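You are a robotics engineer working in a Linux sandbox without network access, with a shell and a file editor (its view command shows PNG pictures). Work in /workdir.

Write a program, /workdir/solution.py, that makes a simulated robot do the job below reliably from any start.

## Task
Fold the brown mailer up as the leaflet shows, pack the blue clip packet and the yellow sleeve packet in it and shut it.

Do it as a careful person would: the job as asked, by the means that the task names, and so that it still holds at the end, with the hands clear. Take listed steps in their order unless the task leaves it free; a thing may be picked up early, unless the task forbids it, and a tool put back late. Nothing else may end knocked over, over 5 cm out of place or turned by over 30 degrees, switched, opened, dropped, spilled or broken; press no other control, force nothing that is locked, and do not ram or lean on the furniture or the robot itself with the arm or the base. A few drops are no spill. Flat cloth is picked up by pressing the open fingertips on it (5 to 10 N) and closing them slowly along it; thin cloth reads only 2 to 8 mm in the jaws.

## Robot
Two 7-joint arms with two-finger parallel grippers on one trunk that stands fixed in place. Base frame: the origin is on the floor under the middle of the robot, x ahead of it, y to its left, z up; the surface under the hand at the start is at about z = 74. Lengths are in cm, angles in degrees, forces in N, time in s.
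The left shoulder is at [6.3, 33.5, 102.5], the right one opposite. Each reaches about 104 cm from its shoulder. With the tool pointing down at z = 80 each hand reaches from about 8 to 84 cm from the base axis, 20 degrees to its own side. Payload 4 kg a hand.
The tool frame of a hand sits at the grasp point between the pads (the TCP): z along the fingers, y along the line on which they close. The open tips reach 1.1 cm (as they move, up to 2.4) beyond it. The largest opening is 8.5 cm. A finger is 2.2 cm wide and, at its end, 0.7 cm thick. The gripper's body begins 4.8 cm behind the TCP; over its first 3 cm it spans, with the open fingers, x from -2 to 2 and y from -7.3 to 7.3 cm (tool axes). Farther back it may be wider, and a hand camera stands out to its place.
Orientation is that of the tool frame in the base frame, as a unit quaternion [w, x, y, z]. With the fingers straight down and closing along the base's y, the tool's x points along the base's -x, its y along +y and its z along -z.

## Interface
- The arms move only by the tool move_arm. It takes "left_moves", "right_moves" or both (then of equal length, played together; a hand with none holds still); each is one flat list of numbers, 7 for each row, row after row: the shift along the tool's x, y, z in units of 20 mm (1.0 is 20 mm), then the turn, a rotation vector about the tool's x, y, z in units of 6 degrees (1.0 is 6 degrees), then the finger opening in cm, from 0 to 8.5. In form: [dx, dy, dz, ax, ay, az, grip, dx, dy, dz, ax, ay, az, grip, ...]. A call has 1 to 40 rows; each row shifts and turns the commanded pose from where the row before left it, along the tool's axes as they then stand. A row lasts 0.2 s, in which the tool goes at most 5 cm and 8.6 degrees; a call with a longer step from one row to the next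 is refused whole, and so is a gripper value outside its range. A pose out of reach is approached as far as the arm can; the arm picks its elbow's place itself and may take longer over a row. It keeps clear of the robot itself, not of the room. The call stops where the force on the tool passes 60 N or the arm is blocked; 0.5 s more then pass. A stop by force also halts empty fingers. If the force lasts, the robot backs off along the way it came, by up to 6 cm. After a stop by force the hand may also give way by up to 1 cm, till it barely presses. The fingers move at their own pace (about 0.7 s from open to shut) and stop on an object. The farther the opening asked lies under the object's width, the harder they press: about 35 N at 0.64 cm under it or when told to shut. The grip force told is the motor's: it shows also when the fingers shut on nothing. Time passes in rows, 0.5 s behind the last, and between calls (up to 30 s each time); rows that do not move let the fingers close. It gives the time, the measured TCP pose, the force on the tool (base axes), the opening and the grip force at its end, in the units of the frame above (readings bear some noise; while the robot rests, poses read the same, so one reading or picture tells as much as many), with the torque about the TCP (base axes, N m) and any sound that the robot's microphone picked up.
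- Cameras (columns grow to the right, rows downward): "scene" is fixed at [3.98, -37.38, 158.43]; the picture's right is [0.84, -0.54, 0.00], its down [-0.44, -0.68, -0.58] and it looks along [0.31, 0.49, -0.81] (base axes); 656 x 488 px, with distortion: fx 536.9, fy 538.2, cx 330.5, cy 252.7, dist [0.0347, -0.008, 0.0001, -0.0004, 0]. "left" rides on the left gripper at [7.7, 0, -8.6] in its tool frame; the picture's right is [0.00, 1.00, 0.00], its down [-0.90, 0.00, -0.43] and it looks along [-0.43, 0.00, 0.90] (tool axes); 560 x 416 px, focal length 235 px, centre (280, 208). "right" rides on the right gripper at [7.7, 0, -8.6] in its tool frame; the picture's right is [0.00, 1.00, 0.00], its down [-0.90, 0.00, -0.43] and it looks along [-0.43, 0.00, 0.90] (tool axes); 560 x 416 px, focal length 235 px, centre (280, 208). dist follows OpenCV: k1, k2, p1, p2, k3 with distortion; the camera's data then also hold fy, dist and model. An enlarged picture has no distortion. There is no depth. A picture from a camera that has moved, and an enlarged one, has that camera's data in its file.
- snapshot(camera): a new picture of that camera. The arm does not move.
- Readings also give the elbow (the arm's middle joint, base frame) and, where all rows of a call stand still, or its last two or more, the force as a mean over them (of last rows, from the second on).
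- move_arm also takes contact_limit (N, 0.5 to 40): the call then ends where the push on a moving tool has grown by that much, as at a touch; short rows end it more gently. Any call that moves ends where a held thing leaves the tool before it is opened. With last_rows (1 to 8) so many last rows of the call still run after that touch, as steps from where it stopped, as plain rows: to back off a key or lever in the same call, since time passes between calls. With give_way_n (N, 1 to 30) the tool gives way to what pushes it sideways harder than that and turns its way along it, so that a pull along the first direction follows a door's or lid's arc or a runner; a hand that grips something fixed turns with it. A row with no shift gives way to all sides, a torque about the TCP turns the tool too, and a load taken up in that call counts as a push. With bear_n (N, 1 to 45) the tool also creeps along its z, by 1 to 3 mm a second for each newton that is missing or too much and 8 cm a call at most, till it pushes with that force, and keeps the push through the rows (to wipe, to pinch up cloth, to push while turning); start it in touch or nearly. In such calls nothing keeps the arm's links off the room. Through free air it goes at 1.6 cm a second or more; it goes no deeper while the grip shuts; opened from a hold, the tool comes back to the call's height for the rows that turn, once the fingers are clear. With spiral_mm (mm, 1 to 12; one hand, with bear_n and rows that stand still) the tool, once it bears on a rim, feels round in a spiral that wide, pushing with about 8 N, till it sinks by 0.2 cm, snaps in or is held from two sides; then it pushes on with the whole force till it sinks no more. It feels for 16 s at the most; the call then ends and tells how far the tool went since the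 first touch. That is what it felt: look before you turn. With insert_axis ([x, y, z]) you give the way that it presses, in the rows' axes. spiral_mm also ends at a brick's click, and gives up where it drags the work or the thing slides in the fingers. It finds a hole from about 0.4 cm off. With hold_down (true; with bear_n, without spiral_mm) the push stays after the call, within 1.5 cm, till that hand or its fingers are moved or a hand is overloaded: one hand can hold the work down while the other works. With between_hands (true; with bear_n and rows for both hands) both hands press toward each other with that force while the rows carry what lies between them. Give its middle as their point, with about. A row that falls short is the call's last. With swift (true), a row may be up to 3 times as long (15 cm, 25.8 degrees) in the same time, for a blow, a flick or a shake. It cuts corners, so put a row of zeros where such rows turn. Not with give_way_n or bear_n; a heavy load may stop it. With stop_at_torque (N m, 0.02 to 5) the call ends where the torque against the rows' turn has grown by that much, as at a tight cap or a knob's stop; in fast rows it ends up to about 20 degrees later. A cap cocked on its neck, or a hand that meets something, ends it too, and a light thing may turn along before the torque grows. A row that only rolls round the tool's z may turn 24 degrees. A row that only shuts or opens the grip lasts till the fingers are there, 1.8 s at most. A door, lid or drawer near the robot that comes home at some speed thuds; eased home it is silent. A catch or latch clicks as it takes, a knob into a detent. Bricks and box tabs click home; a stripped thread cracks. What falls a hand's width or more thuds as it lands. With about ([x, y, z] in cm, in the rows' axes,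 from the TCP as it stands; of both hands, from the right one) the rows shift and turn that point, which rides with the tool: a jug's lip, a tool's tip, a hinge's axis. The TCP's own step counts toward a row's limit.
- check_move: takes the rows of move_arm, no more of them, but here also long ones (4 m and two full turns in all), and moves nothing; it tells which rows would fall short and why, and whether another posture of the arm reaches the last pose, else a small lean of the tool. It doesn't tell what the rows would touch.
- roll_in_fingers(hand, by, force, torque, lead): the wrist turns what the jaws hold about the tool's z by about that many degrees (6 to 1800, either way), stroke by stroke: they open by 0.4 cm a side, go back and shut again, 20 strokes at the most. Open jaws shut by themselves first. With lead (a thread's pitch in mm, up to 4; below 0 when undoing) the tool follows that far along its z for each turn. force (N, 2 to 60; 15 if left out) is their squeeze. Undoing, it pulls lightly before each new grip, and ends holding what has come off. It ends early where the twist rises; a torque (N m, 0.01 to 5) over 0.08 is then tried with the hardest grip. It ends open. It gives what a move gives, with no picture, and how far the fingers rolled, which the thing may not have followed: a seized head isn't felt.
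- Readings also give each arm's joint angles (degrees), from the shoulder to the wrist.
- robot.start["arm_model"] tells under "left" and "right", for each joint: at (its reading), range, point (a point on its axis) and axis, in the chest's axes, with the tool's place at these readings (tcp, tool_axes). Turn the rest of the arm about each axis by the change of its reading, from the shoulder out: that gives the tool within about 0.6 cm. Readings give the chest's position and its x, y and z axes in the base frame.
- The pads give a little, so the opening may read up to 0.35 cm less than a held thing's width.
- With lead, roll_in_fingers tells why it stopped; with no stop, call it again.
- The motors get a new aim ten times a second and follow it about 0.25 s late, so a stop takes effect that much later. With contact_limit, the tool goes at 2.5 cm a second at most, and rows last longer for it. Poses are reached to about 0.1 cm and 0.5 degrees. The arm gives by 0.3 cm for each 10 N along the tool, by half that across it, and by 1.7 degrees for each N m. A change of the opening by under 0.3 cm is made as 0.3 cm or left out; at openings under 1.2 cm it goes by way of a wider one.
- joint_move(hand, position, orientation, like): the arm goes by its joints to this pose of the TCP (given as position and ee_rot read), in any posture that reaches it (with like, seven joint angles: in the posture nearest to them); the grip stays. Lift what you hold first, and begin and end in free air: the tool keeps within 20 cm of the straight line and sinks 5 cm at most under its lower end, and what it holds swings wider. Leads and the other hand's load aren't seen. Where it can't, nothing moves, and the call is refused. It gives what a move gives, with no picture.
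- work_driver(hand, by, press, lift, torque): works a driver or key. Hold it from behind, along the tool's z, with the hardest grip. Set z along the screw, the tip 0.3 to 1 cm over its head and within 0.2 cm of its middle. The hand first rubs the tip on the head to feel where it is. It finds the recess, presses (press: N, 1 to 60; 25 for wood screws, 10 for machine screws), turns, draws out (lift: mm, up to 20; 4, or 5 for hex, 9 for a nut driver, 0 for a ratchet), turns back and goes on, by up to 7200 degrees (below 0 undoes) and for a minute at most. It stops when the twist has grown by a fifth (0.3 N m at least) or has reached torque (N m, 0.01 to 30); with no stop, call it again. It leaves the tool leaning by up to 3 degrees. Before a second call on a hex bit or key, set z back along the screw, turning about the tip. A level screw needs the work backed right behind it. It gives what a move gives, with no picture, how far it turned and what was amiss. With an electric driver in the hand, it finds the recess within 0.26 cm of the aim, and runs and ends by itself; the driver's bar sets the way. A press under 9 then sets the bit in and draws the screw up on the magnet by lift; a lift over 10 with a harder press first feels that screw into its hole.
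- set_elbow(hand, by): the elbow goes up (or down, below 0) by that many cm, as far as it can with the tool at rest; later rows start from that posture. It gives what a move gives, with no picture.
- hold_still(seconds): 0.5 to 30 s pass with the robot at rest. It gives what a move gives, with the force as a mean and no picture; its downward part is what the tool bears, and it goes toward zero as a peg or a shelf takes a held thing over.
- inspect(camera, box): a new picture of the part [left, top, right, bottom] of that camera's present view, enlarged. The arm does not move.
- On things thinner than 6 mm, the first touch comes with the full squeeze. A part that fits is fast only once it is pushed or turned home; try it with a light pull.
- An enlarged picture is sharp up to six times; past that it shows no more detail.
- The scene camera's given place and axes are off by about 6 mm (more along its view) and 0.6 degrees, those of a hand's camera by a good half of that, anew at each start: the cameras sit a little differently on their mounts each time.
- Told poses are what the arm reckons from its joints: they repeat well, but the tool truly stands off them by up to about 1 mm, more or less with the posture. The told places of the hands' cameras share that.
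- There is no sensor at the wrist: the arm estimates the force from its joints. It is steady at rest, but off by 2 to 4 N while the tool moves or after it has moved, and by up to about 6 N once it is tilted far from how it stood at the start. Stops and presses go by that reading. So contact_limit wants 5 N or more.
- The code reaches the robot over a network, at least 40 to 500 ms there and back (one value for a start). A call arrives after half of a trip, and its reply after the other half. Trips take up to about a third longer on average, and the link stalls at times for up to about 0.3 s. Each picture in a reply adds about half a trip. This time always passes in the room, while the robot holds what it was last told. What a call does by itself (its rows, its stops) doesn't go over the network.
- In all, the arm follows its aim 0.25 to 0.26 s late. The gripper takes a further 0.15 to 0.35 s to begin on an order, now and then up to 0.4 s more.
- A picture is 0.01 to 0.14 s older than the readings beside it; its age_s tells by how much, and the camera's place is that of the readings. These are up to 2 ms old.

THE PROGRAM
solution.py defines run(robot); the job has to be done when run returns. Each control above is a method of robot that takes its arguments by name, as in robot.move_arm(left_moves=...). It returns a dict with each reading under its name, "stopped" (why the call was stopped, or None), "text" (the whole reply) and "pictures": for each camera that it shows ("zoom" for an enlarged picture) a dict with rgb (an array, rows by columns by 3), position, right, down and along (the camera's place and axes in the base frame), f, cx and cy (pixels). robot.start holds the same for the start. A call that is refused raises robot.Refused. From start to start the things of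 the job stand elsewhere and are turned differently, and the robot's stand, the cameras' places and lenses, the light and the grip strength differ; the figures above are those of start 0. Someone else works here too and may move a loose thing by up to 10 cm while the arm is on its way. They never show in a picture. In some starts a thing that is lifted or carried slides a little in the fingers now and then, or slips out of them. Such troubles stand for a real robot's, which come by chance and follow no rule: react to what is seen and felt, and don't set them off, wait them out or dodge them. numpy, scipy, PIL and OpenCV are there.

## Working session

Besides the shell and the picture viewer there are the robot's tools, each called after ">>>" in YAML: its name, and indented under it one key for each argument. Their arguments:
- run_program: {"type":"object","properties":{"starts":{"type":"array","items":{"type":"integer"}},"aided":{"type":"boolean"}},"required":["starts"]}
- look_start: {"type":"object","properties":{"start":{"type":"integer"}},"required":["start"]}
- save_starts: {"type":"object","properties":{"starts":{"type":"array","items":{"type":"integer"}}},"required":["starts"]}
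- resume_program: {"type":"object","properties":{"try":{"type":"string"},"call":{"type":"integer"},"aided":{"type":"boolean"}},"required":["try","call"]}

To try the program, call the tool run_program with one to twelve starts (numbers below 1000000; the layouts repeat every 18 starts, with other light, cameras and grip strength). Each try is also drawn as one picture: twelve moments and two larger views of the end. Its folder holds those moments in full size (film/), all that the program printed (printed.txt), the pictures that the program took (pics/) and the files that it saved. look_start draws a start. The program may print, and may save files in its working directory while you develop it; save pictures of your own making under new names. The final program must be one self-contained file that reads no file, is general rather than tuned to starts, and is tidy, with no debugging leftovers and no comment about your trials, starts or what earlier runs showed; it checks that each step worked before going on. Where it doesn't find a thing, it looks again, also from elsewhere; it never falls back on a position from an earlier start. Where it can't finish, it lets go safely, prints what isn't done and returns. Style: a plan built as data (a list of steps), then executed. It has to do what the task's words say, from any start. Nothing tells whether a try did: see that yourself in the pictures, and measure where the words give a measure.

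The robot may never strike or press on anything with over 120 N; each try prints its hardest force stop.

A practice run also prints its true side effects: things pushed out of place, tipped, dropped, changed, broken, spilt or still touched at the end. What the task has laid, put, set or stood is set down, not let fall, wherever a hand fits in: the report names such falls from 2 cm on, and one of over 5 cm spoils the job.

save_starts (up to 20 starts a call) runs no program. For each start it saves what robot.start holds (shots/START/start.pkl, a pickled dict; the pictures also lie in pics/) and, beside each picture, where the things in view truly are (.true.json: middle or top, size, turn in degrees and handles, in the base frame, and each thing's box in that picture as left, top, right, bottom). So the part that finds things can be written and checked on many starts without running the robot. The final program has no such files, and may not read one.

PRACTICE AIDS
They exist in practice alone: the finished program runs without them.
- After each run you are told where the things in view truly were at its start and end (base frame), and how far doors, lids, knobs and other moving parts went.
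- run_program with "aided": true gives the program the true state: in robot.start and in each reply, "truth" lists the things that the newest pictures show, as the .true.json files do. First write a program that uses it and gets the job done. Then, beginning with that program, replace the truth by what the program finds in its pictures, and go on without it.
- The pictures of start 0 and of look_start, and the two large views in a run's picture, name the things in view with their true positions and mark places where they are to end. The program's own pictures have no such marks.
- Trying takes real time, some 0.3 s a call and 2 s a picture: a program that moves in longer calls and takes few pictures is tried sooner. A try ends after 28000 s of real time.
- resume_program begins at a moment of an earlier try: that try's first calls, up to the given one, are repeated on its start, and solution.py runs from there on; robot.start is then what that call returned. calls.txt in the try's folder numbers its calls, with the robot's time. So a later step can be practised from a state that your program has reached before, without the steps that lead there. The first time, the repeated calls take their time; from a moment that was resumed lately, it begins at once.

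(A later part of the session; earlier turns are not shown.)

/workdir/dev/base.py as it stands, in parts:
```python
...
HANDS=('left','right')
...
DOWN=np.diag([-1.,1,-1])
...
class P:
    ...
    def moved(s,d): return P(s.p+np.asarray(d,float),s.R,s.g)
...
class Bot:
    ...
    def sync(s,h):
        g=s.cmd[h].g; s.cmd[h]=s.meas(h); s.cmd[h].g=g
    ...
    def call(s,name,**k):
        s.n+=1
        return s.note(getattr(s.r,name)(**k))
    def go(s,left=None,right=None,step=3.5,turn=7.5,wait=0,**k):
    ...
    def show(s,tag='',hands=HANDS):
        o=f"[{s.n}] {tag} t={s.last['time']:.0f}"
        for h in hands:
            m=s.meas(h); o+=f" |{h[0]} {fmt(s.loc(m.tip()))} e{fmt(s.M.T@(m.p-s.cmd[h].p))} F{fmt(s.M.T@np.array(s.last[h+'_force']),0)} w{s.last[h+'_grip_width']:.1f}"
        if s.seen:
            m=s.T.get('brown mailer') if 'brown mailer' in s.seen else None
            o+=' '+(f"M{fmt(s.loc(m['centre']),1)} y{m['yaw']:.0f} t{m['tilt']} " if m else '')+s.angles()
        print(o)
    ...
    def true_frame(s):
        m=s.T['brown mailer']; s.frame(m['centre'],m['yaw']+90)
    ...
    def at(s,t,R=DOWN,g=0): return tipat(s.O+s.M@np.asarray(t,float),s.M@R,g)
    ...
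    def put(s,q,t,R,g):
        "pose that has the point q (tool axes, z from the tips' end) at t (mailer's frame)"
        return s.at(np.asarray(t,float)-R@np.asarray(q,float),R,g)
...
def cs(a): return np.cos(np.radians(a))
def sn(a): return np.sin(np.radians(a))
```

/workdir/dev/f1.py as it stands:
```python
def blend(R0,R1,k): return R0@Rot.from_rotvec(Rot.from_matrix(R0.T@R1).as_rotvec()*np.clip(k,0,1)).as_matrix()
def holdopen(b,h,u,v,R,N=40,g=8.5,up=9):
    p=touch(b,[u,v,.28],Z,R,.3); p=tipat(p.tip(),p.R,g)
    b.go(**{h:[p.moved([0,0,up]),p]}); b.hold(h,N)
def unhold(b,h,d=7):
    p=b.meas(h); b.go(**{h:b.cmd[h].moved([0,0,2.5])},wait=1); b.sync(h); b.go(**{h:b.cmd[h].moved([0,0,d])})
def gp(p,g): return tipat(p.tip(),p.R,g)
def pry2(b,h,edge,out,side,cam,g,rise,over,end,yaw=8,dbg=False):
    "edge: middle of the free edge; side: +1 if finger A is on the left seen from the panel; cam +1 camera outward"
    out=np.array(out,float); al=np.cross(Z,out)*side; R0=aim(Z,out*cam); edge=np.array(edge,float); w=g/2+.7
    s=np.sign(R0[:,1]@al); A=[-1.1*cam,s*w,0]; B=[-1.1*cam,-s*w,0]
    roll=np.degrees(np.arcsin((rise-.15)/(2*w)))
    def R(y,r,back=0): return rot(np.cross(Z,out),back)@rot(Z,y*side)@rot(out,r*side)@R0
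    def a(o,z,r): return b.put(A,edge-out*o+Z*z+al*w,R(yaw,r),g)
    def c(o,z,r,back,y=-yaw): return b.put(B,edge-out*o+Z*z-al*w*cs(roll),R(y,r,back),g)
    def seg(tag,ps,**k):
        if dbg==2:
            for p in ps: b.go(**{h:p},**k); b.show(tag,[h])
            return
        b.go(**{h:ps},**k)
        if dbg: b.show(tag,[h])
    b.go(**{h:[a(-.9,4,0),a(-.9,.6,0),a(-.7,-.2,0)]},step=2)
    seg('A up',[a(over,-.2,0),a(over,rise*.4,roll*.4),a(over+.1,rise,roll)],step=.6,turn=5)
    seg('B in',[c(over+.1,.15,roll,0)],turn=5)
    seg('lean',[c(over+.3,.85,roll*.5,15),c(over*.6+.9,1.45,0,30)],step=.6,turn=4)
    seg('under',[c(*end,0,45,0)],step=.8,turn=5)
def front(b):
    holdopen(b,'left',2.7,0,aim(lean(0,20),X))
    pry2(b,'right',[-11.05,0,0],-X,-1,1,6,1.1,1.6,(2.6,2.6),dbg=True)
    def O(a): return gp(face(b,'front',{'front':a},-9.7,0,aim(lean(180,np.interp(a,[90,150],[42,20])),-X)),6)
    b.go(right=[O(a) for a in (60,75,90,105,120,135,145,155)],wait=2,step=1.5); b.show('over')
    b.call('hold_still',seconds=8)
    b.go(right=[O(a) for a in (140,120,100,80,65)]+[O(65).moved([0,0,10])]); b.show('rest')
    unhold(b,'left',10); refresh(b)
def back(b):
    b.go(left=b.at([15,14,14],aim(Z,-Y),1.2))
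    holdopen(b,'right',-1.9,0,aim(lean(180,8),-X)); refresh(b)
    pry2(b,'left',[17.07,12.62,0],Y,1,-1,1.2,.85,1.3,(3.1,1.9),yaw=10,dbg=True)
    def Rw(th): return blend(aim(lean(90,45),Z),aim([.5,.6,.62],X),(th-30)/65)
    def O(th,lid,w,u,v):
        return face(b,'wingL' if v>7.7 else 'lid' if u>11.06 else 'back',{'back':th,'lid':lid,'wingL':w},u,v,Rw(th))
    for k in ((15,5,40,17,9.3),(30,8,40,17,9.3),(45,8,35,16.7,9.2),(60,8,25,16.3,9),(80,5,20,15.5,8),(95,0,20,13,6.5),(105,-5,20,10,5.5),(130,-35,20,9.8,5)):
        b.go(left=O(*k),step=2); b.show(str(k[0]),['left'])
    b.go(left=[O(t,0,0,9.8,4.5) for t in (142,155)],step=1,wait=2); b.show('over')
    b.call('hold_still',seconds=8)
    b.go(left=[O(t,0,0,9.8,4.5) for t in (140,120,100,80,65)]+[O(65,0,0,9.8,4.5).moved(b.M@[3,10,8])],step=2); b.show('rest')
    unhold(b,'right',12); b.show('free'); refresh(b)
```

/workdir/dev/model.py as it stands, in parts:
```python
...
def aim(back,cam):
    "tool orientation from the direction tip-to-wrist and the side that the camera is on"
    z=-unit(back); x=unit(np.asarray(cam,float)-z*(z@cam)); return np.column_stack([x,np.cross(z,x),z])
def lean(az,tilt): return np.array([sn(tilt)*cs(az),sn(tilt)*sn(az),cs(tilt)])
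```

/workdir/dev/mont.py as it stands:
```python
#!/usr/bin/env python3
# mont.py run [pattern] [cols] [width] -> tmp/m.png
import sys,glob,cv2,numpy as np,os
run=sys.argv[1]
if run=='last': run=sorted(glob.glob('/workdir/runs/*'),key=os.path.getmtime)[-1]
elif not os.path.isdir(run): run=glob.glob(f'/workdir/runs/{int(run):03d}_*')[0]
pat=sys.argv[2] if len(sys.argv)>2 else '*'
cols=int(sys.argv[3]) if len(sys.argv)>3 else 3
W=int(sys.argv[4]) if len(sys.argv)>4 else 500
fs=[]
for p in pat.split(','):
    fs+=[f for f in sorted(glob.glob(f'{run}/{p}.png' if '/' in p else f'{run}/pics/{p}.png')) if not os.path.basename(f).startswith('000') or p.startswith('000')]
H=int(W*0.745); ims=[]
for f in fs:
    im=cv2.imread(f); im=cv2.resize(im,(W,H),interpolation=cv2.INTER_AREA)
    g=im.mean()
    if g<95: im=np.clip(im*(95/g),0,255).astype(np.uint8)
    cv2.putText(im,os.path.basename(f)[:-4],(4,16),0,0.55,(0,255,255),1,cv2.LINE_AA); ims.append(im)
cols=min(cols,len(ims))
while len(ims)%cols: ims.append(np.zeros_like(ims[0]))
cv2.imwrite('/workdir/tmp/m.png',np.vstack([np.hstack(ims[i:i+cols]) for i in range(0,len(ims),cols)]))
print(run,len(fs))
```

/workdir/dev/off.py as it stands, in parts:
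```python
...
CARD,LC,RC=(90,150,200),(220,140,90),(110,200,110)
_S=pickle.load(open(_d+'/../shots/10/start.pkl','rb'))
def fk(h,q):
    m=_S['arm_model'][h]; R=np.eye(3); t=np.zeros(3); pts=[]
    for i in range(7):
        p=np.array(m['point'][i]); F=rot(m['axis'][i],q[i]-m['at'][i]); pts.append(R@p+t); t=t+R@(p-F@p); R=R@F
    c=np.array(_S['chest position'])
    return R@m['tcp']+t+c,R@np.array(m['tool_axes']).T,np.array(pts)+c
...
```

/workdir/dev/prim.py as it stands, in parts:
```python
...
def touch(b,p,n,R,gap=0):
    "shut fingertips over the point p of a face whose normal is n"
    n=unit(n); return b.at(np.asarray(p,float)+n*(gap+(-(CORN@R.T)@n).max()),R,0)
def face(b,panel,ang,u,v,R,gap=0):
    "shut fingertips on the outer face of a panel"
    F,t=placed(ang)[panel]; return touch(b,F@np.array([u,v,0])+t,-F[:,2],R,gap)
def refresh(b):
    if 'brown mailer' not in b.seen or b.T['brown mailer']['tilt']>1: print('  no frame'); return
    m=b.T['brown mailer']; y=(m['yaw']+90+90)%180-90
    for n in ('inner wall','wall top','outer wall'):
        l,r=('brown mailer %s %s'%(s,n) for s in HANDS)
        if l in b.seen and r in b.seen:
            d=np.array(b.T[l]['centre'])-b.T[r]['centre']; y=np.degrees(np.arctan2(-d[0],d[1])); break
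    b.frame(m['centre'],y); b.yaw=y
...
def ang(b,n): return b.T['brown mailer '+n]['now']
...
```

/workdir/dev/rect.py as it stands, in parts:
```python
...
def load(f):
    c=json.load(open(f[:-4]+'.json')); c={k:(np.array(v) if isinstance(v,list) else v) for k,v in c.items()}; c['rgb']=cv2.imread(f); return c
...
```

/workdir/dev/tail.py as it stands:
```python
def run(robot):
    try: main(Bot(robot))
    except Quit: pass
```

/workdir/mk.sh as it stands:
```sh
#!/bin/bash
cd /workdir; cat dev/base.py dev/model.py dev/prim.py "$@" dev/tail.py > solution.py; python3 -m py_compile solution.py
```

>>> resume_program:
  try: "025_start10"
  call: 17
  aided: true

```text
start 10: the program ran to its end; ended at 60 s after 9 calls; force stops 0; side effects: mailer is still touched; mailer left dust is still touched; picture: runs/026_start10/film.png
truly, at the start (base frame, cm): brown mailer middle [39.0, 18.6, 74.1], turned -91.0 degrees; blue clip packet middle [45.9, -17.6, 76.2], turned -109.0 degrees; brown mailer inside top [39.4, 18.6, 74.3], turned -91.0 degrees; yellow sleeve packet middle [37.4, -14.7, 76.2], turned -109.0 degrees; brown mailer left lid wing middle [55.2, 28.3, 74.1], turned to 0.0 degrees (shut 90.0, open 0.0); brown mailer left back ear middle [47.1, 29.3, 74.1], turned to 0.0 degrees (shut 90.0, open 0.0); spares work board middle [40.7, -15.8, 74.7], turned -109.0 degrees; brown mailer left wall top middle [39.2, 33.7, 74.1], turned to -0.0 degrees (shut 90.0, open 0.0); brown mailer left inner wall middle [39.3, 36.9, 74.1], turned to -0.0 degrees (shut 90.0, open 0.0); brown mailer left outer wall middle [39.2, 30.4, 74.1], turned to -0.0 degrees (shut 90.0, open 0.0); brown mailer lid middle [55.1, 18.4, 74.1], turned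 to -0.0 degrees (shut 90.0, open 0.0); brown mailer back wall middle [47.2, 18.5, 74.1], turned to -0.0 degrees (shut 90.0, open 0.0); brown mailer tuck flap middle [62.7, 18.3, 74.1], turned to -0.0 degrees (shut 90.0, open 0.0); brown mailer left front ear middle [31.2, 29.5, 74.1], turned to -0.0 degrees (shut 90.0, open 0.0); brown mailer right inner wall middle [38.8, 0.4, 74.1], turned to -0.0 degrees (shut 90.0, open 0.0); brown mailer right wall top middle [38.8, 3.6, 74.1], turned to -0.0 degrees (shut 90.0, open 0.0)
truly, at the end (base frame, cm): brown mailer middle [39.7, 18.5, 74.1], turned -93.0 degrees; blue clip packet middle [45.9, -17.6, 76.2], turned -109.0 degrees; brown mailer inside top [40.1, 18.4, 74.3], turned -93.0 degrees; yellow sleeve packet middle [37.4, -14.7, 76.2], turned -109.0 degrees; brown mailer left lid wing middle [56.2, 27.0, 75.8], turned to 37.1 degrees (shut 90.0, open 0.0); brown mailer front wall middle [34.4, 18.7, 77.1], turned to 87.1 degrees (shut 90.0, open 0.0); brown mailer left back ear middle [48.3, 28.8, 74.2], turned to 0.1 degrees (shut 90.0, open 0.0); brown mailer back wall middle [47.8, 18.0, 74.2], turned to 1.2 degrees (shut 90.0, open 0.0); brown mailer left front ear middle [34.5, 29.4, 76.9], turned to -12.8 degrees (shut 90.0, open 0.0); brown mailer right front ear middle [33.4, 8.1, 76.9], turned to -12.8 degrees (shut 90.0, open 0.0); brown mailer left outer wall middle [40.4, 30.2, 74.2], turned to 0.2 degrees (shut 90.0, open 0.0); brown mailer right outer wall middle [39.1, 6.7, 74.2], turned to 0.2 degrees (shut 90.0, open 0.0); brown mailer lid middle [55.8, 17.6, 74.5], turned to 1.1 degrees (shut 90.0, open 0.0); brown mailer tuck flap middle [63.3, 17.2, 74.8], turned to 0.0 degrees (shut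 90.0, open 0.0); brown mailer left wall top middle [40.5, 33.5, 74.2], turned to -0.0 degrees (shut 90.0, open 0.0); brown mailer left inner wall middle [40.7, 36.7, 74.2], turned to -0.0 degrees (shut 90.0, open 0.0)
truly, parts that move: brown mailer left lid wing turns from 90 (shut) to 0 (open) degrees: 0 at the start, 0 to 37.1 on the way, 37.1 at the end; brown mailer left back ear turns from 90 (shut) to 0 (open) degrees: 0 at the start, 0 to 0.1 on the way, 0.1 at the end; brown mailer left wall top turns from 90 (shut) to 0 (open) degrees: -0 at the start, -0 to -0 on the way, -0 at the end; brown mailer left inner wall turns from 90 (shut) to 0 (open) degrees: -0 at the start, -0 to -0 on the way, -0 at the end; brown mailer left outer wall turns from 90 (shut) to 0 (open) degrees: -0 at the start, -0 to 0.2 on the way, 0.2 at the end; brown mailer lid turns from 90 (shut) to 0 (open) degrees: -0 at the start, -0.1 to 1.1 on the way, 1.1 at the end; brown mailer back wall turns from 90 (shut) to 0 (open) degrees: -0 at the start, -0 to 1.4 on the way, 1.2 at the end; brown mailer tuck flap turns from 90 (shut) to 0 (open) degrees: -0 at the start, -0 to -0 on the way, 0 at the end
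-0.5691446520966756
[3] A up t=50 |l (17.03,13.53,-0.02) e(0.17,0.86,0.18) F(1,12,4) w1.1 M(0.1,-0.1,0.1) y-92 t0 FW=87 LFE=-13 RFE=-13
[4] A up t=52 |l (16.88,13.30,0.14) e(0.02,0.65,-0.05) F(0,9,0) w1.2 M(0.1,-0.1,0.1) y-92 t0 FW=87 LFE=-13 LLW=4 RFE=-13
[5] A up t=53 |l (16.75,13.12,0.47) e(-0.07,0.58,-0.03) F(2,8,1) w1.2 M(0.2,-0.1,0.1) y-92 t0 FW=87 LFE=-13 LLW=8 RFE=-13
[6] B in t=54 |l (17.31,13.11,0.49) e(0.04,0.57,-0.01) F(1,6,1) w1.1 M(0.2,-0.1,0.1) y-93 t0 FW=87 LFE=-13 LLW=8 RFE=-13
[7] lean t=56 |l (17.38,12.82,0.61) e(0.14,0.47,-0.07) F(5,4,0) w1.2 M(0.2,-0.1,0.1) y-93 t0 FW=87 LFE=-13 LLW=13 lid=1 RFE=-13
[8] lean t=58 |l (17.28,12.34,0.74) e(0.04,0.26,-0.05) F(3,1,1) w1.1 M(0.2,-0.1,0.1) y-93 t0 BW=1 FW=87 LFE=-13 LLW=18 lid=1 RFE=-13
[9] under t=59 |l (16.97,10.29,1.10) e(-0.04,-0.01,-0.03) F(1,1,-0) w1.1 M(0.2,-0.1,0.1) y-93 t0 BW=1 FW=87 LFE=-13 LLW=37 lid=1 RFE=-13
-3.1663265190034617
```

```bash
cd /workdir; python3 - <<'E'
s=open('/workdir/dev/f1.py').read()
s=s.replace("""    seg('A up',[a(over,-.2,0),a(over,rise*.4,roll*.4),a(over+.1,rise,roll)],step=.6,turn=5)
    seg('B in',[c(over+.1,.15,roll,0)],turn=5)
""","""    seg('A up',[a(over,-.2,0)]*(1+pause)+[a(over,rise*.4,roll*.4),a(over+.1,rise,roll)],step=.6,turn=5)
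    seg('B in',[c(over+.1,.15,roll,0)],turn=5)
    if end is None: return
""").replace("yaw=8,dbg=False):","yaw=8,dbg=False,pause=2):")
open('/workdir/dev/f1.py','w').write(s)
E
cat > dev/m.py <<'E'
def main(b):
    b.true_frame(); refresh(b); b.cmd['left'].g=1.2
    b.call('snapshot',camera='left')
    for du,dv,over,pause,g,yaw in ((0,0,1.3,0,1.2,10),(0,0,1.3,2,1.2,10),(-.35,0,1.3,2,1.2,10),(.35,0,1.3,2,1.2,10),(0,.3,1.3,2,1.2,10),(0,0,1.3,2,0,12),(-.35,0,1.3,2,0,12),(.35,.3,1.3,2,0,12),(0,0,1.3,0,0,12)):
        pry2(b,'left',[17.07+du,12.62+dv,0],Y,1,-1,g,.85 if g else .6,over,None,yaw=yaw,pause=pause)
        w=ang(b,'left lid wing'); F=b.M.T@np.array(b.last['left_force']); y=b.yaw
        b.go(left=[b.cmd['left'].moved(b.M@[0,2.5,0]),b.cmd['left'].moved(b.M@[0,2.5,3])]); refresh(b)
        print(du,dv,over,pause,g,'wing',w,'F',F,'turned %.1f'%(b.yaw-y))
E
./mk.sh dev/f1.py dev/m.py
```

```text
(no output)
```

>>> resume_program:
  try: "025_start10"
  call: 17
  aided: true

```text
start 10: the program ran to its end; ended at 118 s after 37 calls; force stops 0; side effects: mailer is still touched; mailer front is still touched; picture: runs/027_start10/film.png
truly, at the start (base frame, cm): brown mailer middle [39.0, 18.6, 74.1], turned -91.0 degrees; blue clip packet middle [45.9, -17.6, 76.2], turned -109.0 degrees; brown mailer inside top [39.4, 18.6, 74.3], turned -91.0 degrees; yellow sleeve packet middle [37.4, -14.7, 76.2], turned -109.0 degrees; brown mailer left lid wing middle [55.2, 28.3, 74.1], turned to 0.0 degrees (shut 90.0, open 0.0); brown mailer left back ear middle [47.1, 29.3, 74.1], turned to 0.0 degrees (shut 90.0, open 0.0); spares work board middle [40.7, -15.8, 74.7], turned -109.0 degrees; brown mailer left wall top middle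 [39.2, 33.7, 74.1], turned to -0.0 degrees (shut 90.0, open 0.0); brown mailer left inner wall middle [39.3, 36.9, 74.1], turned to -0.0 degrees (shut 90.0, open 0.0); brown mailer left outer wall middle [39.2, 30.4, 74.1], turned to -0.0 degrees (shut 90.0, open 0.0); brown mailer lid middle [55.1, 18.4, 74.1], turned to -0.0 degrees (shut 90.0, open 0.0); brown mailer back wall middle [47.2, 18.5, 74.1], turned to -0.0 degrees (shut 90.0, open 0.0); brown mailer tuck flap middle [62.7, 18.3, 74.1], turned to -0.0 degrees (shut 90.0, open 0.0); brown mailer left front ear middle [31.2, 29.5, 74.1], turned to -0.0 degrees (shut 90.0, open 0.0); brown mailer right inner wall middle [38.8, 0.4, 74.1], turned to -0.0 degrees (shut 90.0, open 0.0); brown mailer right wall top middle [38.8, 3.6, 74.1], turned to -0.0 degrees (shut 90.0, open 0.0)
truly, at the end (base frame, cm): brown mailer middle [40.1, 17.7, 74.1], turned -107.0 degrees; blue clip packet middle [45.9, -17.6, 76.2], turned -109.0 degrees; brown mailer inside top [40.5, 17.6, 74.3], turned -107.0 degrees; yellow sleeve packet middle [37.4, -14.7, 76.2], turned -109.0 degrees; brown mailer front wall middle [34.5, 19.4, 77.0], turned to 76.4 degrees (shut 90.0, open 0.0); brown mailer left lid wing middle [58.4, 22.5, 74.2], turned to 0.6 degrees (shut 90.0, open 0.0); brown mailer back wall middle [47.9, 15.4, 74.2], turned to 0.0 degrees (shut 90.0, open 0.0); brown mailer left front ear middle [37.2, 29.8, 76.8], turned to -12.8 degrees (shut 90.0, open 0.0); brown mailer left outer wall middle [43.6, 29.0, 74.2], turned to 0.6 degrees (shut 90.0, open 0.0); brown mailer right front ear middle [31.0, 9.3, 76.8], turned to -12.8 degrees (shut 90.0, open 0.0); brown mailer left back ear middle [50.9, 25.7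, 74.2], turned to 0.1 degrees (shut 90.0, open 0.0); brown mailer right outer wall middle [36.7, 6.4, 74.2], turned to 0.2 degrees (shut 90.0, open 0.0); brown mailer left wall top middle [44.5, 32.2, 74.2], turned to -0.1 degrees (shut 90.0, open 0.0); brown mailer right back ear middle [44.6, 5.1, 74.2], turned to 0.1 degrees (shut 90.0, open 0.0); brown mailer right wall top middle [35.7, 3.3, 74.2], turned to -0.0 degrees (shut 90.0, open 0.0); brown mailer lid middle [55.5, 13.1, 74.2], turned to -0.0 degrees (shut 90.0, open 0.0)
truly, parts that move: brown mailer left lid wing turns from 90 (shut) to 0 (open) degrees: 0 at the start, 0 to 8.1 on the way, 0.6 at the end; brown mailer left back ear turns from 90 (shut) to 0 (open) degrees: 0 at the start, 0 to 0.1 on the way, 0.1 at the end; brown mailer left wall top turns from 90 (shut) to 0 (open) degrees: -0 at the start, -0.1 to -0 on the way, -0.1 at the end; brown mailer left inner wall turns from 90 (shut) to 0 (open) degrees: -0 at the start, -0 to -0 on the way, -0 at the end; brown mailer left outer wall turns from 90 (shut) to 0 (open) degrees: -0 at the start, -0 to 0.9 on the way, 0.6 at the end; brown mailer lid turns from 90 (shut) to 0 (open) degrees: -0 at the start, -0.2 to 0.2 on the way, -0 at the end; brown mailer back wall turns from 90 (shut) to 0 (open) degrees: -0 at the start, -0 to 0.2 on the way, 0 at the end; brown mailer tuck flap turns from 90 (shut) to 0 (open) degrees: -0 at the start, -0 to 0.1 on the way, 0.1 at the end
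0 0 1.3 0 1.2 wing 7.3 F [1.91 7.02 0.6 ] turned -2.0
0 0 1.3 2 1.2 wing 6.5 F [-0.16  5.5  -0.1 ] turned -1.9
-0.35 0 1.3 2 1.2 wing 7.7 F [0.58 7.77 1.  ] turned -1.9
0.35 0 1.3 2 1.2 wing 7.3 F [1.61 6.12 0.  ] turned -2.2
0 0.3 1.3 2 1.2 wing 7.3 F [ 0.12  7.1  -0.5 ] turned -1.2
0 0 1.3 2 0 wing 6.2 F [ 3.18  8.48 -1.3 ] turned -1.8
-0.35 0 1.3 2 0 wing 6.7 F [1.14 9.74 0.5 ] turned -2.0
0.35 0.3 1.3 2 0 wing 6.4 F [ 1.62  9.35 -0.1 ] turned -1.2
0 0 1.3 0 0 wing 5.6 F [ 2.78 10.89 -1.1 ] turned -2.0
```

```bash
cd /workdir; python3 - <<'E'
import pickle
S=pickle.load(open('shots/10/start.pkl','rb'))
for h in('left','right'): print(S['arm_model'][h]['range'],S['arm_model'][h]['at'])
s=open('/workdir/dev/f1.py').read()
s=s.replace("""    b.go(**{h:[a(-.9,4,0),a(-.9,.6,0),a(-.7,-.2,0)]},step=2)
    seg('A up',[a(over,-.2,0)]*(1+pause)+""","""    b.go(**{h:[a(-.9,5,0),a(-.9,1.5,0)]},wait=1); b.sync(h)
    b.go(**{h:[a(-.9,.4,0),a(-.7,-.35,0)]},step=1)
    seg('A up',[a(over,-.35,0)]*(1+pause)+""")
s=s.replace("aim(Z,-Y),1.2))","aim(Z,-Y),0))").replace("Y,1,-1,1.2,.85,1.3,(3.1,1.9),yaw=10,dbg=True","Y,1,-1,0,.65,1.3,(3.1,1.9),yaw=12,dbg=True").replace("(2.6,2.6),dbg=True","(2.6,2.6)")
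s+='''
def ear(b,h,s,e,top=168,dwell=6):
    "s: +1 left, e: -1 front, +1 back"
    def E(a,r=3.3,z=2.2,gap=0):
        d=np.array([-e*sn(a),s*cs(a),0]); n=np.array([e*cs(a),s*sn(a),0])
        az=90+e*np.interp(a,[0,90,165],[-10,0,15])
        R=aim(lean(s*az,45),-X)
        return touch(b,np.array([e*5.16,s*8.48,z])+d*r+n*.14,n,R,gap)
    b.go(**{h:[E(-25,gap=.5).moved(b.M@[0,s*6,6]),E(-25,gap=.5)]})
    b.go(**{h:[E(a) for a in list(range(-10,top,15))+[top]]},step=1.2,wait=2); b.show('ear',[h])
    b.call('hold_still',seconds=dwell)
    b.go(**{h:[E(a) for a in (150,130,110,90,75)]+[E(75).moved(b.M@[0,s*5,6])]},step=1.5); b.show('rest',[h])
def ears(b,s):
    h,o=HANDS[::s]
    b.go(**{h:b.at([0,s*18,12],aim(lean(s*90,45),-X),0)})
    holdopen(b,o,0,-s*15.5,DOWN,30); refresh(b)
    ear(b,h,s,1); ear(b,h,s,-1)
    unhold(b,o,8)
'''
open('/workdir/dev/f1.py','w').write(s)
E
cat > dev/m.py <<'E'
def main(b):
    b.true_frame()
    b.go(left=b.at([2,0,22],aim(Z,X),8.5),right=b.at([-14,-12,16],DOWN,6)); b.call('snapshot',camera='left'); refresh(b)
    front(b); back(b)
    b.go(left=b.at([-3,10,25],aim(Z,-Y),0),right=b.at([-2,-18,14],DOWN,8.5)); b.call('snapshot',camera='left'); b.show('look')
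    ears(b,1); b.call('snapshot',camera='right')
E
./mk.sh dev/f1.py dev/m.py
```

```text
[[-175.0, 175.0], [-126.0, 126.0], [-175.0, 175.0], [2.0, 145.0], [-175.0, 175.0], [-117.0, 117.0], [-175.0, 175.0]] [-41.68, 47.5, -81.5, 84.2, 46.84, 87.69, 141.64]
[[-175.0, 175.0], [-126.0, 126.0], [-175.0, 175.0], [2.0, 145.0], [-175.0, 175.0], [-117.0, 117.0], [-175.0, 175.0]] [-11.32, 32.62, -48.11, 83.49, 24.6, 74.78, 141.26]
```

>>> run_program:
  starts: [10]
  aided: true

```text
start 10: the program ran to its end; ended at 134 s after 53 calls; force stops 0; side effects: none; picture: runs/028_start10/film.png
truly, at the start (base frame, cm): brown mailer middle [39.0, 18.6, 74.1], turned -91.0 degrees; blue clip packet middle [45.9, -17.6, 76.2], turned -109.0 degrees; brown mailer inside top [39.4, 18.6, 74.3], turned -91.0 degrees; yellow sleeve packet middle [37.4, -14.7, 76.2], turned -109.0 degrees; brown mailer left lid wing middle [55.2, 28.3, 74.1], turned to 0.0 degrees (shut 90.0, open 0.0); brown mailer left back ear middle [47.1, 29.3, 74.1], turned to 0.0 degrees (shut 90.0, open 0.0); spares work board middle [40.7, -15.8, 74.7], turned -109.0 degrees; brown mailer left wall top middle [39.2, 33.7, 74.1], turned to -0.0 degrees (shut 90.0, open 0.0); brown mailer left inner wall middle [39.3, 36.9, 74.1], turned to -0.0 degrees (shut 90.0, open 0.0); brown mailer left outer wall middle [39.2, 30.4, 74.1], turned to -0.0 degrees (shut 90.0, open 0.0); brown mailer lid middle [55.1, 18.4, 74.1], turned to -0.0 degrees (shut 90.0, open 0.0); brown mailer back wall middle [47.2, 18.5, 74.1], turned to -0.0 degrees (shut 90.0, open 0.0); brown mailer tuck flap middle [62.7, 18.3, 74.1], turned to -0.0 degrees (shut 90.0, open 0.0); brown mailer left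 front ear middle [31.2, 29.5, 74.1], turned to -0.0 degrees (shut 90.0, open 0.0); brown mailer right inner wall middle [38.8, 0.4, 74.1], turned to -0.0 degrees (shut 90.0, open 0.0); brown mailer right wall top middle [38.8, 3.6, 74.1], turned to -0.0 degrees (shut 90.0, open 0.0)
truly, at the end (base frame, cm): brown mailer middle [39.8, 18.5, 74.3], turned -92.0 degrees; blue clip packet middle [45.9, -17.6, 76.2], turned -109.0 degrees; brown mailer inside top [40.2, 18.5, 74.4], turned -92.0 degrees; yellow sleeve packet middle [37.4, -14.7, 76.2], turned -109.0 degrees; brown mailer left inner wall middle [40.6, 36.8, 74.3], turned to 0.3 degrees (shut 90.0, open 0.0); brown mailer left wall top middle [40.5, 33.6, 74.3], turned to 0.7 degrees (shut 90.0, open 0.0); brown mailer right wall top middle [39.2, 3.5, 74.3], turned to 0.0 degrees (shut 90.0, open 0.0); brown mailer right inner wall middle [39.1, 0.3, 74.3], turned to -0.0 degrees (shut 90.0, open 0.0); brown mailer right front ear middle [33.2, 8.1, 77.1], turned to -12.8 degrees (shut 90.0, open 0.0); brown mailer left front ear middle [36.7, 27.0, 77.6], turned to 93.8 degrees (shut 90.0, open 0.0); brown mailer right outer wall middle [39.3, 6.7, 74.3], turned to -0.0 degrees (shut 90.0, open 0.0); brown mailer left outer wall middle [40.4, 30.3, 74.3], turned to 0.0 degrees (shut 90.0, open 0.0); brown mailer right back ear middle [47.3, 7.4, 74.2], turned to 0.2 degrees (shut 90.0, open 0.0); brown mailer left back ear middle [48.3, 28.9, 74.2], turned to 0.1 degrees (shut 90.0, open 0.0); brown mailer front wall middle [34.1, 18.8, 77.3], turned to 76.9 degrees (shut 90.0, open 0.0); brown mailer right lid wing middle [55.5, 8.0, 74.2], turned to 0.0 degrees (shut 90.0, open 0.0)
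truly, parts that move: brown mailer left lid wing turns from 90 (shut) to 0 (open) degrees: 0 at the start, 0 to 65.3 on the way, 30.1 at the end; brown mailer left back ear turns from 90 (shut) to 0 (open) degrees: 0 at the start, 0 to 0.1 on the way, 0.1 at the end; brown mailer left wall top turns from 90 (shut) to 0 (open) degrees: -0 at the start, -0 to 0.7 on the way, 0.7 at the end; brown mailer left inner wall turns from 90 (shut) to 0 (open) degrees: -0 at the start, -0 to 0.3 on the way, 0.3 at the end; brown mailer left outer wall turns from 90 (shut) to 0 (open) degrees: -0 at the start, -0.4 to 0.2 on the way, 0 at the end; brown mailer lid turns from 90 (shut) to 0 (open) degrees: -0 at the start, -1.1 to 6.7 on the way, -1.1 at the end; brown mailer back wall turns from 90 (shut) to 0 (open) degrees: -0 at the start, -0 to 16 on the way, 2.1 at the end; brown mailer tuck flap turns from 90 (shut) to 0 (open) degrees: -0 at the start, -0 to -0 on the way, 0 at the end

[24] under t=59 |l (17.12,10.32,1.23) e(0.10,0.03,0.10) F(1,-0,-1) w0.0 M(0.3,-0.1,0.1) y-93 t0 BW=3 FW=87 LFE=-13 LLW=36 lid=1 RFE=-13
[25] 15 t=60 |l (16.44,9.92,3.65) e(-0.01,0.10,-0.02) F(0,-1,-3) w0.0 M(0.3,-0.1,0.1) y-93 t0 BW=11 FW=87 LFE=-13 LLW=46 lid=3 RFE=-13
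[26] 30 t=62 |l (15.07,9.93,6.77) e(0.07,0.07,0.08) F(2,-1,1) w0.0 M(0.3,-0.1,0.1) y-93 t0 BW=16 FW=87 LFE=-13 LLW=65 lid=7 RFE=-13
[27] 45 t=64 |l (12.96,9.81,8.71) e(0.08,0.15,0.01) F(1,-4,2) w0.0 M(0.3,-0.1,0.1) y-93 t0 BW=2 FW=87 LFE=-13 LLW=30 lid=-1 RFE=-13
[28] 60 t=65 |l (10.41,9.40,10.04) e(0.05,0.12,0.05) F(1,-4,0) w0.0 M(0.3,-0.1,0.1) y-93 t0 BW=2 FW=87 LFE=-13 LLW=30 lid=-1 RFE=-13
[29] 80 t=67 |l (7.67,8.53,10.28) e(0.05,0.13,-0.01) F(2,-3,0) w0.0 M(0.3,0.0,0.1) y-93 t0 BW=2 FW=87 LFE=-13 LLW=30 RFE=-13
[30] 95 t=68 |l (5.62,6.62,8.08) e(0.06,0.11,0.03) F(1,-3,1) w0.0 M(0.3,0.0,0.1) y-93 t0 BW=2 FW=87 LFE=-13 LLW=30 RFE=-13
[31] 105 t=69 |l (4.99,5.63,5.10) e(0.04,0.13,0.00) F(2,-5,0) w0.0 M(0.3,0.0,0.1) y-93 t0 BW=2 FW=87 LFE=-13 LLW=30 lid=-1 RFE=-13
[32] 130 t=70 |l (2.89,5.17,4.30) e(0.01,0.17,0.01) F(2,-3,0) w0.0 M(0.3,0.0,0.1) y-93 t0 BW=2 FW=87 LFE=-13 LLW=30 lid=-1 RFE=-13
[33] over t=72 |l (1.28,4.64,2.73) e(0.07,0.13,0.06) F(1,-3,2) w0.0 |r (-1.48,0.35,0.27) e(0.22,0.17,-0.10) F(-3,-6,38) w8.7 M(0.3,0.0,0.1) y-93 t0 BW=2 FW=87 LFE=-13 LLW=30 RFE=-13
[35] rest t=85 |l (11.38,14.65,11.82) e(0.07,0.16,0.02) F(-1,-3,-1) w0.0 |r (-1.46,0.39,0.29) e(0.24,0.21,-0.08) F(-3,-6,38) w8.7 M(0.3,0.0,0.1) y-92 t0 BW=2 FW=87 LFE=-13 LLW=30 RFE=-13
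  STOP 36 stopped in row 2 (right hand): the held thing left the tool; the commanded pose is now the
[37] free t=89 |l (11.44,14.63,11.71) e(0.13,0.14,-0.09) F(-1,-3,1) w0.0 |r (-1.67,0.17,12.38) e(-0.02,0.04,-0.09) F(-0,0,2) w8.5 M(0.3,0.0,0.3) y-92 t1 BW=2 FW=87 LFE=-13 LLW=30 RFE=-13
[39] look t=92 |l (-2.89,10.20,24.96) e(0.11,0.22,-0.04) F(1,-1,-1) w0.0 |r (-2.03,-17.94,13.90) e(-0.03,0.06,-0.10) F(-1,0,0) w8.5 M(0.0,0.0,0.3) y-92 t1 BW=2 FW=87 LFE=-13 RFE=-13
[44] ear t=105 |l (3.32,5.62,2.21) e(0.10,0.11,0.00) F(2,-2,2) w0.0 M(0.0,0.0,0.1) y-92 t0 BW=2 FW=87 LFE=-13 RFE=-13
[46] rest t=115 |l (2.25,15.26,8.21) e(0.04,0.08,0.00) F(0,-2,-0) w0.0 M(0.1,0.0,0.1) y-92 t0 FW=87 LFE=-13 RFE=-13
[48] ear t=121 |l (-3.14,5.62,2.23) e(0.08,0.11,0.03) F(3,-3,1) w0.0 M(0.1,0.0,0.2) y-93 t0 BW=2 FW=77 LFE=159 LWT=1 RFE=-13
[50] rest t=131 |l (-2.13,15.24,8.20) e(0.08,0.06,-0.01) F(-0,-2,1) w0.0 M(0.1,0.0,0.1) y-92 t0 FW=77 LFE=94 LWT=1 RFE=-13
```

```bash
cd /workdir; python3 - <<'E'
s=open('/workdir/dev/f1.py').read()
a=s.index("    def Rw(th)"); z=s.index("    b.go(left=[O(t,0,0,9.8,4.5) for t in (142,155)]")
s=s[:a]+'''    lift_back(b)
def lift_back(b):
    def Rw(th): return blend(aim(lean(90,62),Z),aim([.5,.62,.6],X),(th-35)/65)
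    def O(th,lid,w,u,v):
        return face(b,'lid' if u>11.06 else 'back',{'back':th,'lid':lid},u,v,Rw(th))
    b.go(left=b.put([1.1,0,0],[17.07,8.5,2.3],Rw(0),0),step=1); b.show('lean',['left'])
    for k in ((11,2,0,17,6),(30,6,0,17,6),(45,6,0,16.7,6),(60,6,0,16.3,6),(80,5,0,15.5,6),(95,0,0,13,5.5),(105,-5,0,10,5),(130,-35,0,9.8,4.5)):
        b.go(left=O(*k),step=2); b.show(str(k[0]),['left'])
'''+s[z:]
open('/workdir/dev/f1.py','w').write(s)
E
cat > dev/m.py <<'E'
def main(b):
    b.true_frame(); refresh(b); b.cmd['left'].g=0; b.cmd['right'].g=8.5
    lift_back(b)
    b.go(left=b.at([-3,12,25],aim(Z,-Y),0),right=b.at([-2,-18,14],DOWN,8.5)); b.call('snapshot',camera='left'); b.call('snapshot',camera='scene'); b.show('look')
    ears(b,1); b.call('snapshot',camera='right')
E
./mk.sh dev/f1.py dev/m.py
```

```text
(no output)
```

>>> resume_program:
  try: "028_start10"
  call: 24
  aided: true

```text
start 10: the program ran to its end; ended at 139 s after 31 calls; force stops 0; side effects: none; picture: runs/029_start10/film.png
truly, at the start (base frame, cm): brown mailer middle [39.0, 18.6, 74.1], turned -91.0 degrees; blue clip packet middle [45.9, -17.6, 76.2], turned -109.0 degrees; brown mailer inside top [39.4, 18.6, 74.3], turned -91.0 degrees; yellow sleeve packet middle [37.4, -14.7, 76.2], turned -109.0 degrees; brown mailer left lid wing middle [55.2, 28.3, 74.1], turned to 0.0 degrees (shut 90.0, open 0.0); brown mailer left back ear middle [47.1, 29.3, 74.1], turned to 0.0 degrees (shut 90.0, open 0.0); spares work board middle [40.7, -15.8, 74.7], turned -109.0 degrees; brown mailer left wall top middle [39.2, 33.7, 74.1], turned to -0.0 degrees (shut 90.0, open 0.0); brown mailer left inner wall middle [39.3, 36.9, 74.1], turned to -0.0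 degrees (shut 90.0, open 0.0); brown mailer left outer wall middle [39.2, 30.4, 74.1], turned to -0.0 degrees (shut 90.0, open 0.0); brown mailer lid middle [55.1, 18.4, 74.1], turned to -0.0 degrees (shut 90.0, open 0.0); brown mailer back wall middle [47.2, 18.5, 74.1], turned to -0.0 degrees (shut 90.0, open 0.0); brown mailer tuck flap middle [62.7, 18.3, 74.1], turned to -0.0 degrees (shut 90.0, open 0.0); brown mailer left front ear middle [31.2, 29.5, 74.1], turned to -0.0 degrees (shut 90.0, open 0.0); brown mailer right inner wall middle [38.8, 0.4, 74.1], turned to -0.0 degrees (shut 90.0, open 0.0); brown mailer right wall top middle [38.8, 3.6, 74.1], turned to -0.0 degrees (shut 90.0, open 0.0)
truly, at the end (base frame, cm): brown mailer middle [40.1, 17.9, 74.2], turned -99.0 degrees; blue clip packet middle [45.9, -17.6, 76.2], turned -109.0 degrees; brown mailer inside top [40.5, 17.9, 74.3], turned -99.0 degrees; yellow sleeve packet middle [37.4, -14.7, 76.2], turned -109.0 degrees; brown mailer left inner wall middle [43.1, 36.0, 74.2], turned to 0.4 degrees (shut 90.0, open 0.0); brown mailer left wall top middle [42.6, 32.8, 74.2], turned to 0.9 degrees (shut 90.0, open 0.0); brown mailer right wall top middle [37.6, 3.0, 74.2], turned to 0.0 degrees (shut 90.0, open 0.0); brown mailer right inner wall middle [37.1, -0.1, 74.2], turned to -0.0 degrees (shut 90.0, open 0.0); brown mailer left front ear middle [37.9, 26.7, 77.4], turned to 95.1 degrees (shut 90.0, open 0.0); brown mailer right outer wall middle [38.1, 6.3, 74.1], turned to -0.0 degrees (shut 90.0, open 0.0); brown mailer right front ear middle [32.2, 8.4, 76.8], turned to -12.8 degrees (shut 90.0, open 0.0); brown mailer left outer wall middle [42.0, 29.6, 74.1], turned to -0.0 degrees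 (shut 90.0, open 0.0); brown mailer right back ear middle [44.7, 6.3, 76.7], turned to -13.0 degrees (shut 90.0, open 0.0); brown mailer left back ear middle [45.3, 25.6, 77.5], turned to 92.5 degrees (shut 90.0, open 0.0); brown mailer right lid wing middle [49.3, 6.4, 82.8], turned to 0.0 degrees (shut 90.0, open 0.0); brown mailer left lid wing middle [52.0, 25.8, 83.5], turned to 22.8 degrees (shut 90.0, open 0.0)
truly, parts that move: brown mailer left lid wing turns from 90 (shut) to 0 (open) degrees: 0 at the start, 0 to 45 on the way, 22.8 at the end; brown mailer left back ear turns from 90 (shut) to 0 (open) degrees: 0 at the start, -25.8 to 156.2 on the way, 92.5 at the end; brown mailer left wall top turns from 90 (shut) to 0 (open) degrees: -0 at the start, -0.2 to 0.9 on the way, 0.9 at the end; brown mailer left inner wall turns from 90 (shut) to 0 (open) degrees: -0 at the start, -0.1 to 0.4 on the way, 0.4 at the end; brown mailer left outer wall turns from 90 (shut) to 0 (open) degrees: -0 at the start, -0.1 to 0.9 on the way, -0 at the end; brown mailer lid turns from 90 (shut) to 0 (open) degrees: -0 at the start, -69.9 to 9.5 on the way, -34.8 at the end; brown mailer back wall turns from 90 (shut) to 0 (open) degrees: -0 at the start, -0 to 146.9 on the way, 72 at the end; brown mailer tuck flap turns from 90 (shut) to 0 (open) degrees: -0 at the start, -0 to -0 on the way, 0 at the end
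 FW=87 LFE=-13 LLW=31 LOW=1 lid=10 RFE=-13
[3] 30 t=63 |l (16.01,6.23,5.38) e(0.14,0.22,-0.12) F(3,0,1) w0.0 M(0.4,-0.6,0.1) y-100 t0 BW=30 FW=86 LFE=-13 LLW=35 LOW=1 lid=7 RFE=-13
[4] 45 t=65 |l (13.81,6.32,7.72) e(0.05,0.32,-0.27) F(2,3,-4) w0.0 M(0.4,-0.7,0.2) y-100 t0 BW=50 FW=85 LFE=-13 LLW=44 LOW=1 RFE=-13
[5] 60 t=66 |l (11.49,6.25,9.55) e(0.23,0.25,-0.04) F(4,2,-1) w0.0 M(0.4,-0.7,0.1) y-101 t0 BW=64 FW=84 LFE=-13 LLW=45 LOW=1 lid=6 RFE=-13
[6] 80 t=68 |l (8.01,5.88,10.30) e(0.05,-0.12,0.05) F(2,-4,1) w0.0 M(0.4,-0.7,0.1) y-101 t0 BW=86 FW=84 LFE=-13 LLW=24 LOW=1 lid=6 RFE=-13
[7] 95 t=70 |l (5.61,5.51,8.09) e(0.02,0.01,0.05) F(4,-3,2) w0.0 M(0.4,-0.7,0.1) y-101 t0 BW=103 FW=84 LFE=-13 LLW=23 LOW=1 lid=3 RFE=-13
[8] 105 t=71 |l (5.24,5.02,5.39) e(0.28,0.02,0.29) F(6,-1,5) w0.0 M(0.4,-0.7,0.1) y-101 t0 BW=113 FW=84 LFE=-13 LLW=23 LOW=1 lid=-13 RFE=-13
[9] 130 t=72 |l (3.52,4.81,4.41) e(0.59,0.31,0.13) F(12,1,2) w0.0 M(0.4,-0.6,0.1) y-100 t0 BW=132 FW=83 LFE=-13 LLW=23 lid=-47 RFE=-13
[10] over t=74 |l (2.37,4.93,3.20) e(1.09,0.44,0.54) F(20,4,12) w0.0 |r (-1.92,0.31,0.26) e(-0.13,-0.06,-0.01) F(-5,-8,40) w8.7 M(0.3,-0.6,0.1) y-100 t0 BW=146 FW=83 LBE=-26 LFE=-13 LLW=23 lid=-69 RBE=-26 RFE=-13
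[12] rest t=88 |l (11.25,14.46,11.69) e(0.05,-0.04,-0.15) F(1,-3,0) w0.0 |r (-1.99,0.33,0.26) e(-0.19,-0.04,-0.01) F(-5,-9,40) w8.7 M(0.2,-0.5,0.1) y-99 t0 BW=82 FW=83 LBE=-12 LFE=-13 LLW=23 lid=-33 RBE=-13 RFE=-13
  STOP 13 stopped in row 2 (right hand): the held thing left the tool; the commanded pose is now the
[14] free t=91 |l (11.29,14.49,11.65) e(0.09,-0.00,-0.19) F(1,-2,1) w0.0 |r (-2.13,0.03,12.37) e(-0.04,-0.03,-0.06) F(-0,0,1) w8.5 M(0.2,-0.5,0.1) y-99 t0 BW=82 FW=83 LBE=-12 LFE=-13 LLW=23 lid=-33 RFE=-13
[17] look t=94 |l (-2.88,12.02,24.89) e(0.13,0.01,-0.11) F(1,-1,-0) w0.0 |r (-2.06,-18.02,13.93) e(-0.07,-0.02,-0.07) F(-1,1,1) w8.5 M(0.0,0.0,0.1) y-99 t0 BW=82 FW=83 LLW=23 lid=-33 RBE=-13 RFE=-13
[22] ear t=110 |l (3.21,5.50,2.10) e(-0.00,-0.01,-0.10) F(-0,-1,3) w0.0 M(0.0,0.0,0.1) y-99 t0 BW=72 FW=83 LBE=156 LFE=-13 LLW=23 RBE=-13 RFE=-13
[24] rest t=120 |l (2.20,15.23,8.18) e(0.01,0.05,-0.03) F(2,-2,-0) w0.0 M(0.0,0.0,0.1) y-99 t0 LBE=92 LFE=-13 LLW=23 RBE=-13 RFE=-13
[26] ear t=126 |l (-3.23,5.54,2.13) e(-0.01,0.03,-0.07) F(3,-1,1) w0.0 M(0.1,0.0,0.2) y-99 t0 BW=72 FW=78 LBE=92 LFE=161 LWT=1 RBE=-13 RFE=-13
[28] rest t=136 |l (-2.18,15.23,8.14) e(0.02,0.03,-0.06) F(0,-2,1) w0.0 M(0.1,0.0,0.1) y-99 t0 LBE=92 LFE=95 LLW=23 LWT=1 RBE=-13 RFE=-13
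```

```bash
cd /workdir; head -3 runs/029_start10/printed.txt; ls runs/029_start10/pics runs/029_start10/film; python3 dev/mont.py 29 '*' 3 560
```

```text
[1] lean t=61 |l (17.02,9.27,1.19) e(-0.05,0.26,-0.14) F(0,0,1) w0.0 M(0.0,0.0,0.1) y-93 t0 BW=7 FW=87 LFE=-13 LLW=28 lid=3 RFE=-13
[2] 11 t=62 |l (17.73,7.13,1.60) e(0.67,1.12,0.22) F(11,12,5) w0.0 M(0.2,-0.5,0.1) y-98 t0 BW=5 FW=87 LFE=-13 LLW=31 LOW=1 lid=10 RFE=-13
[3] 30 t=63 |l (16.01,6.23,5.38) e(0.14,0.22,-0.12) F(3,0,1) w0.0 M(0.4,-0.6,0.1) y-100 t0 BW=30 FW=86 LFE=-13 LLW=35 LOW=1 lid=7 RFE=-13
runs/029_start10/film:
00_0s.png
01_12s.png
02_25s.png
03_39s.png
04_53s.png
05_65s.png
06_71s.png
07_88s.png
08_95s.png
09_110s.png
10_126s.png
11_139s.png

runs/029_start10/pics:
055_left.json
055_left.png
056_scene.json
056_scene.png
075_right.json
075_right.png
/workdir/runs/029_start10 3
```

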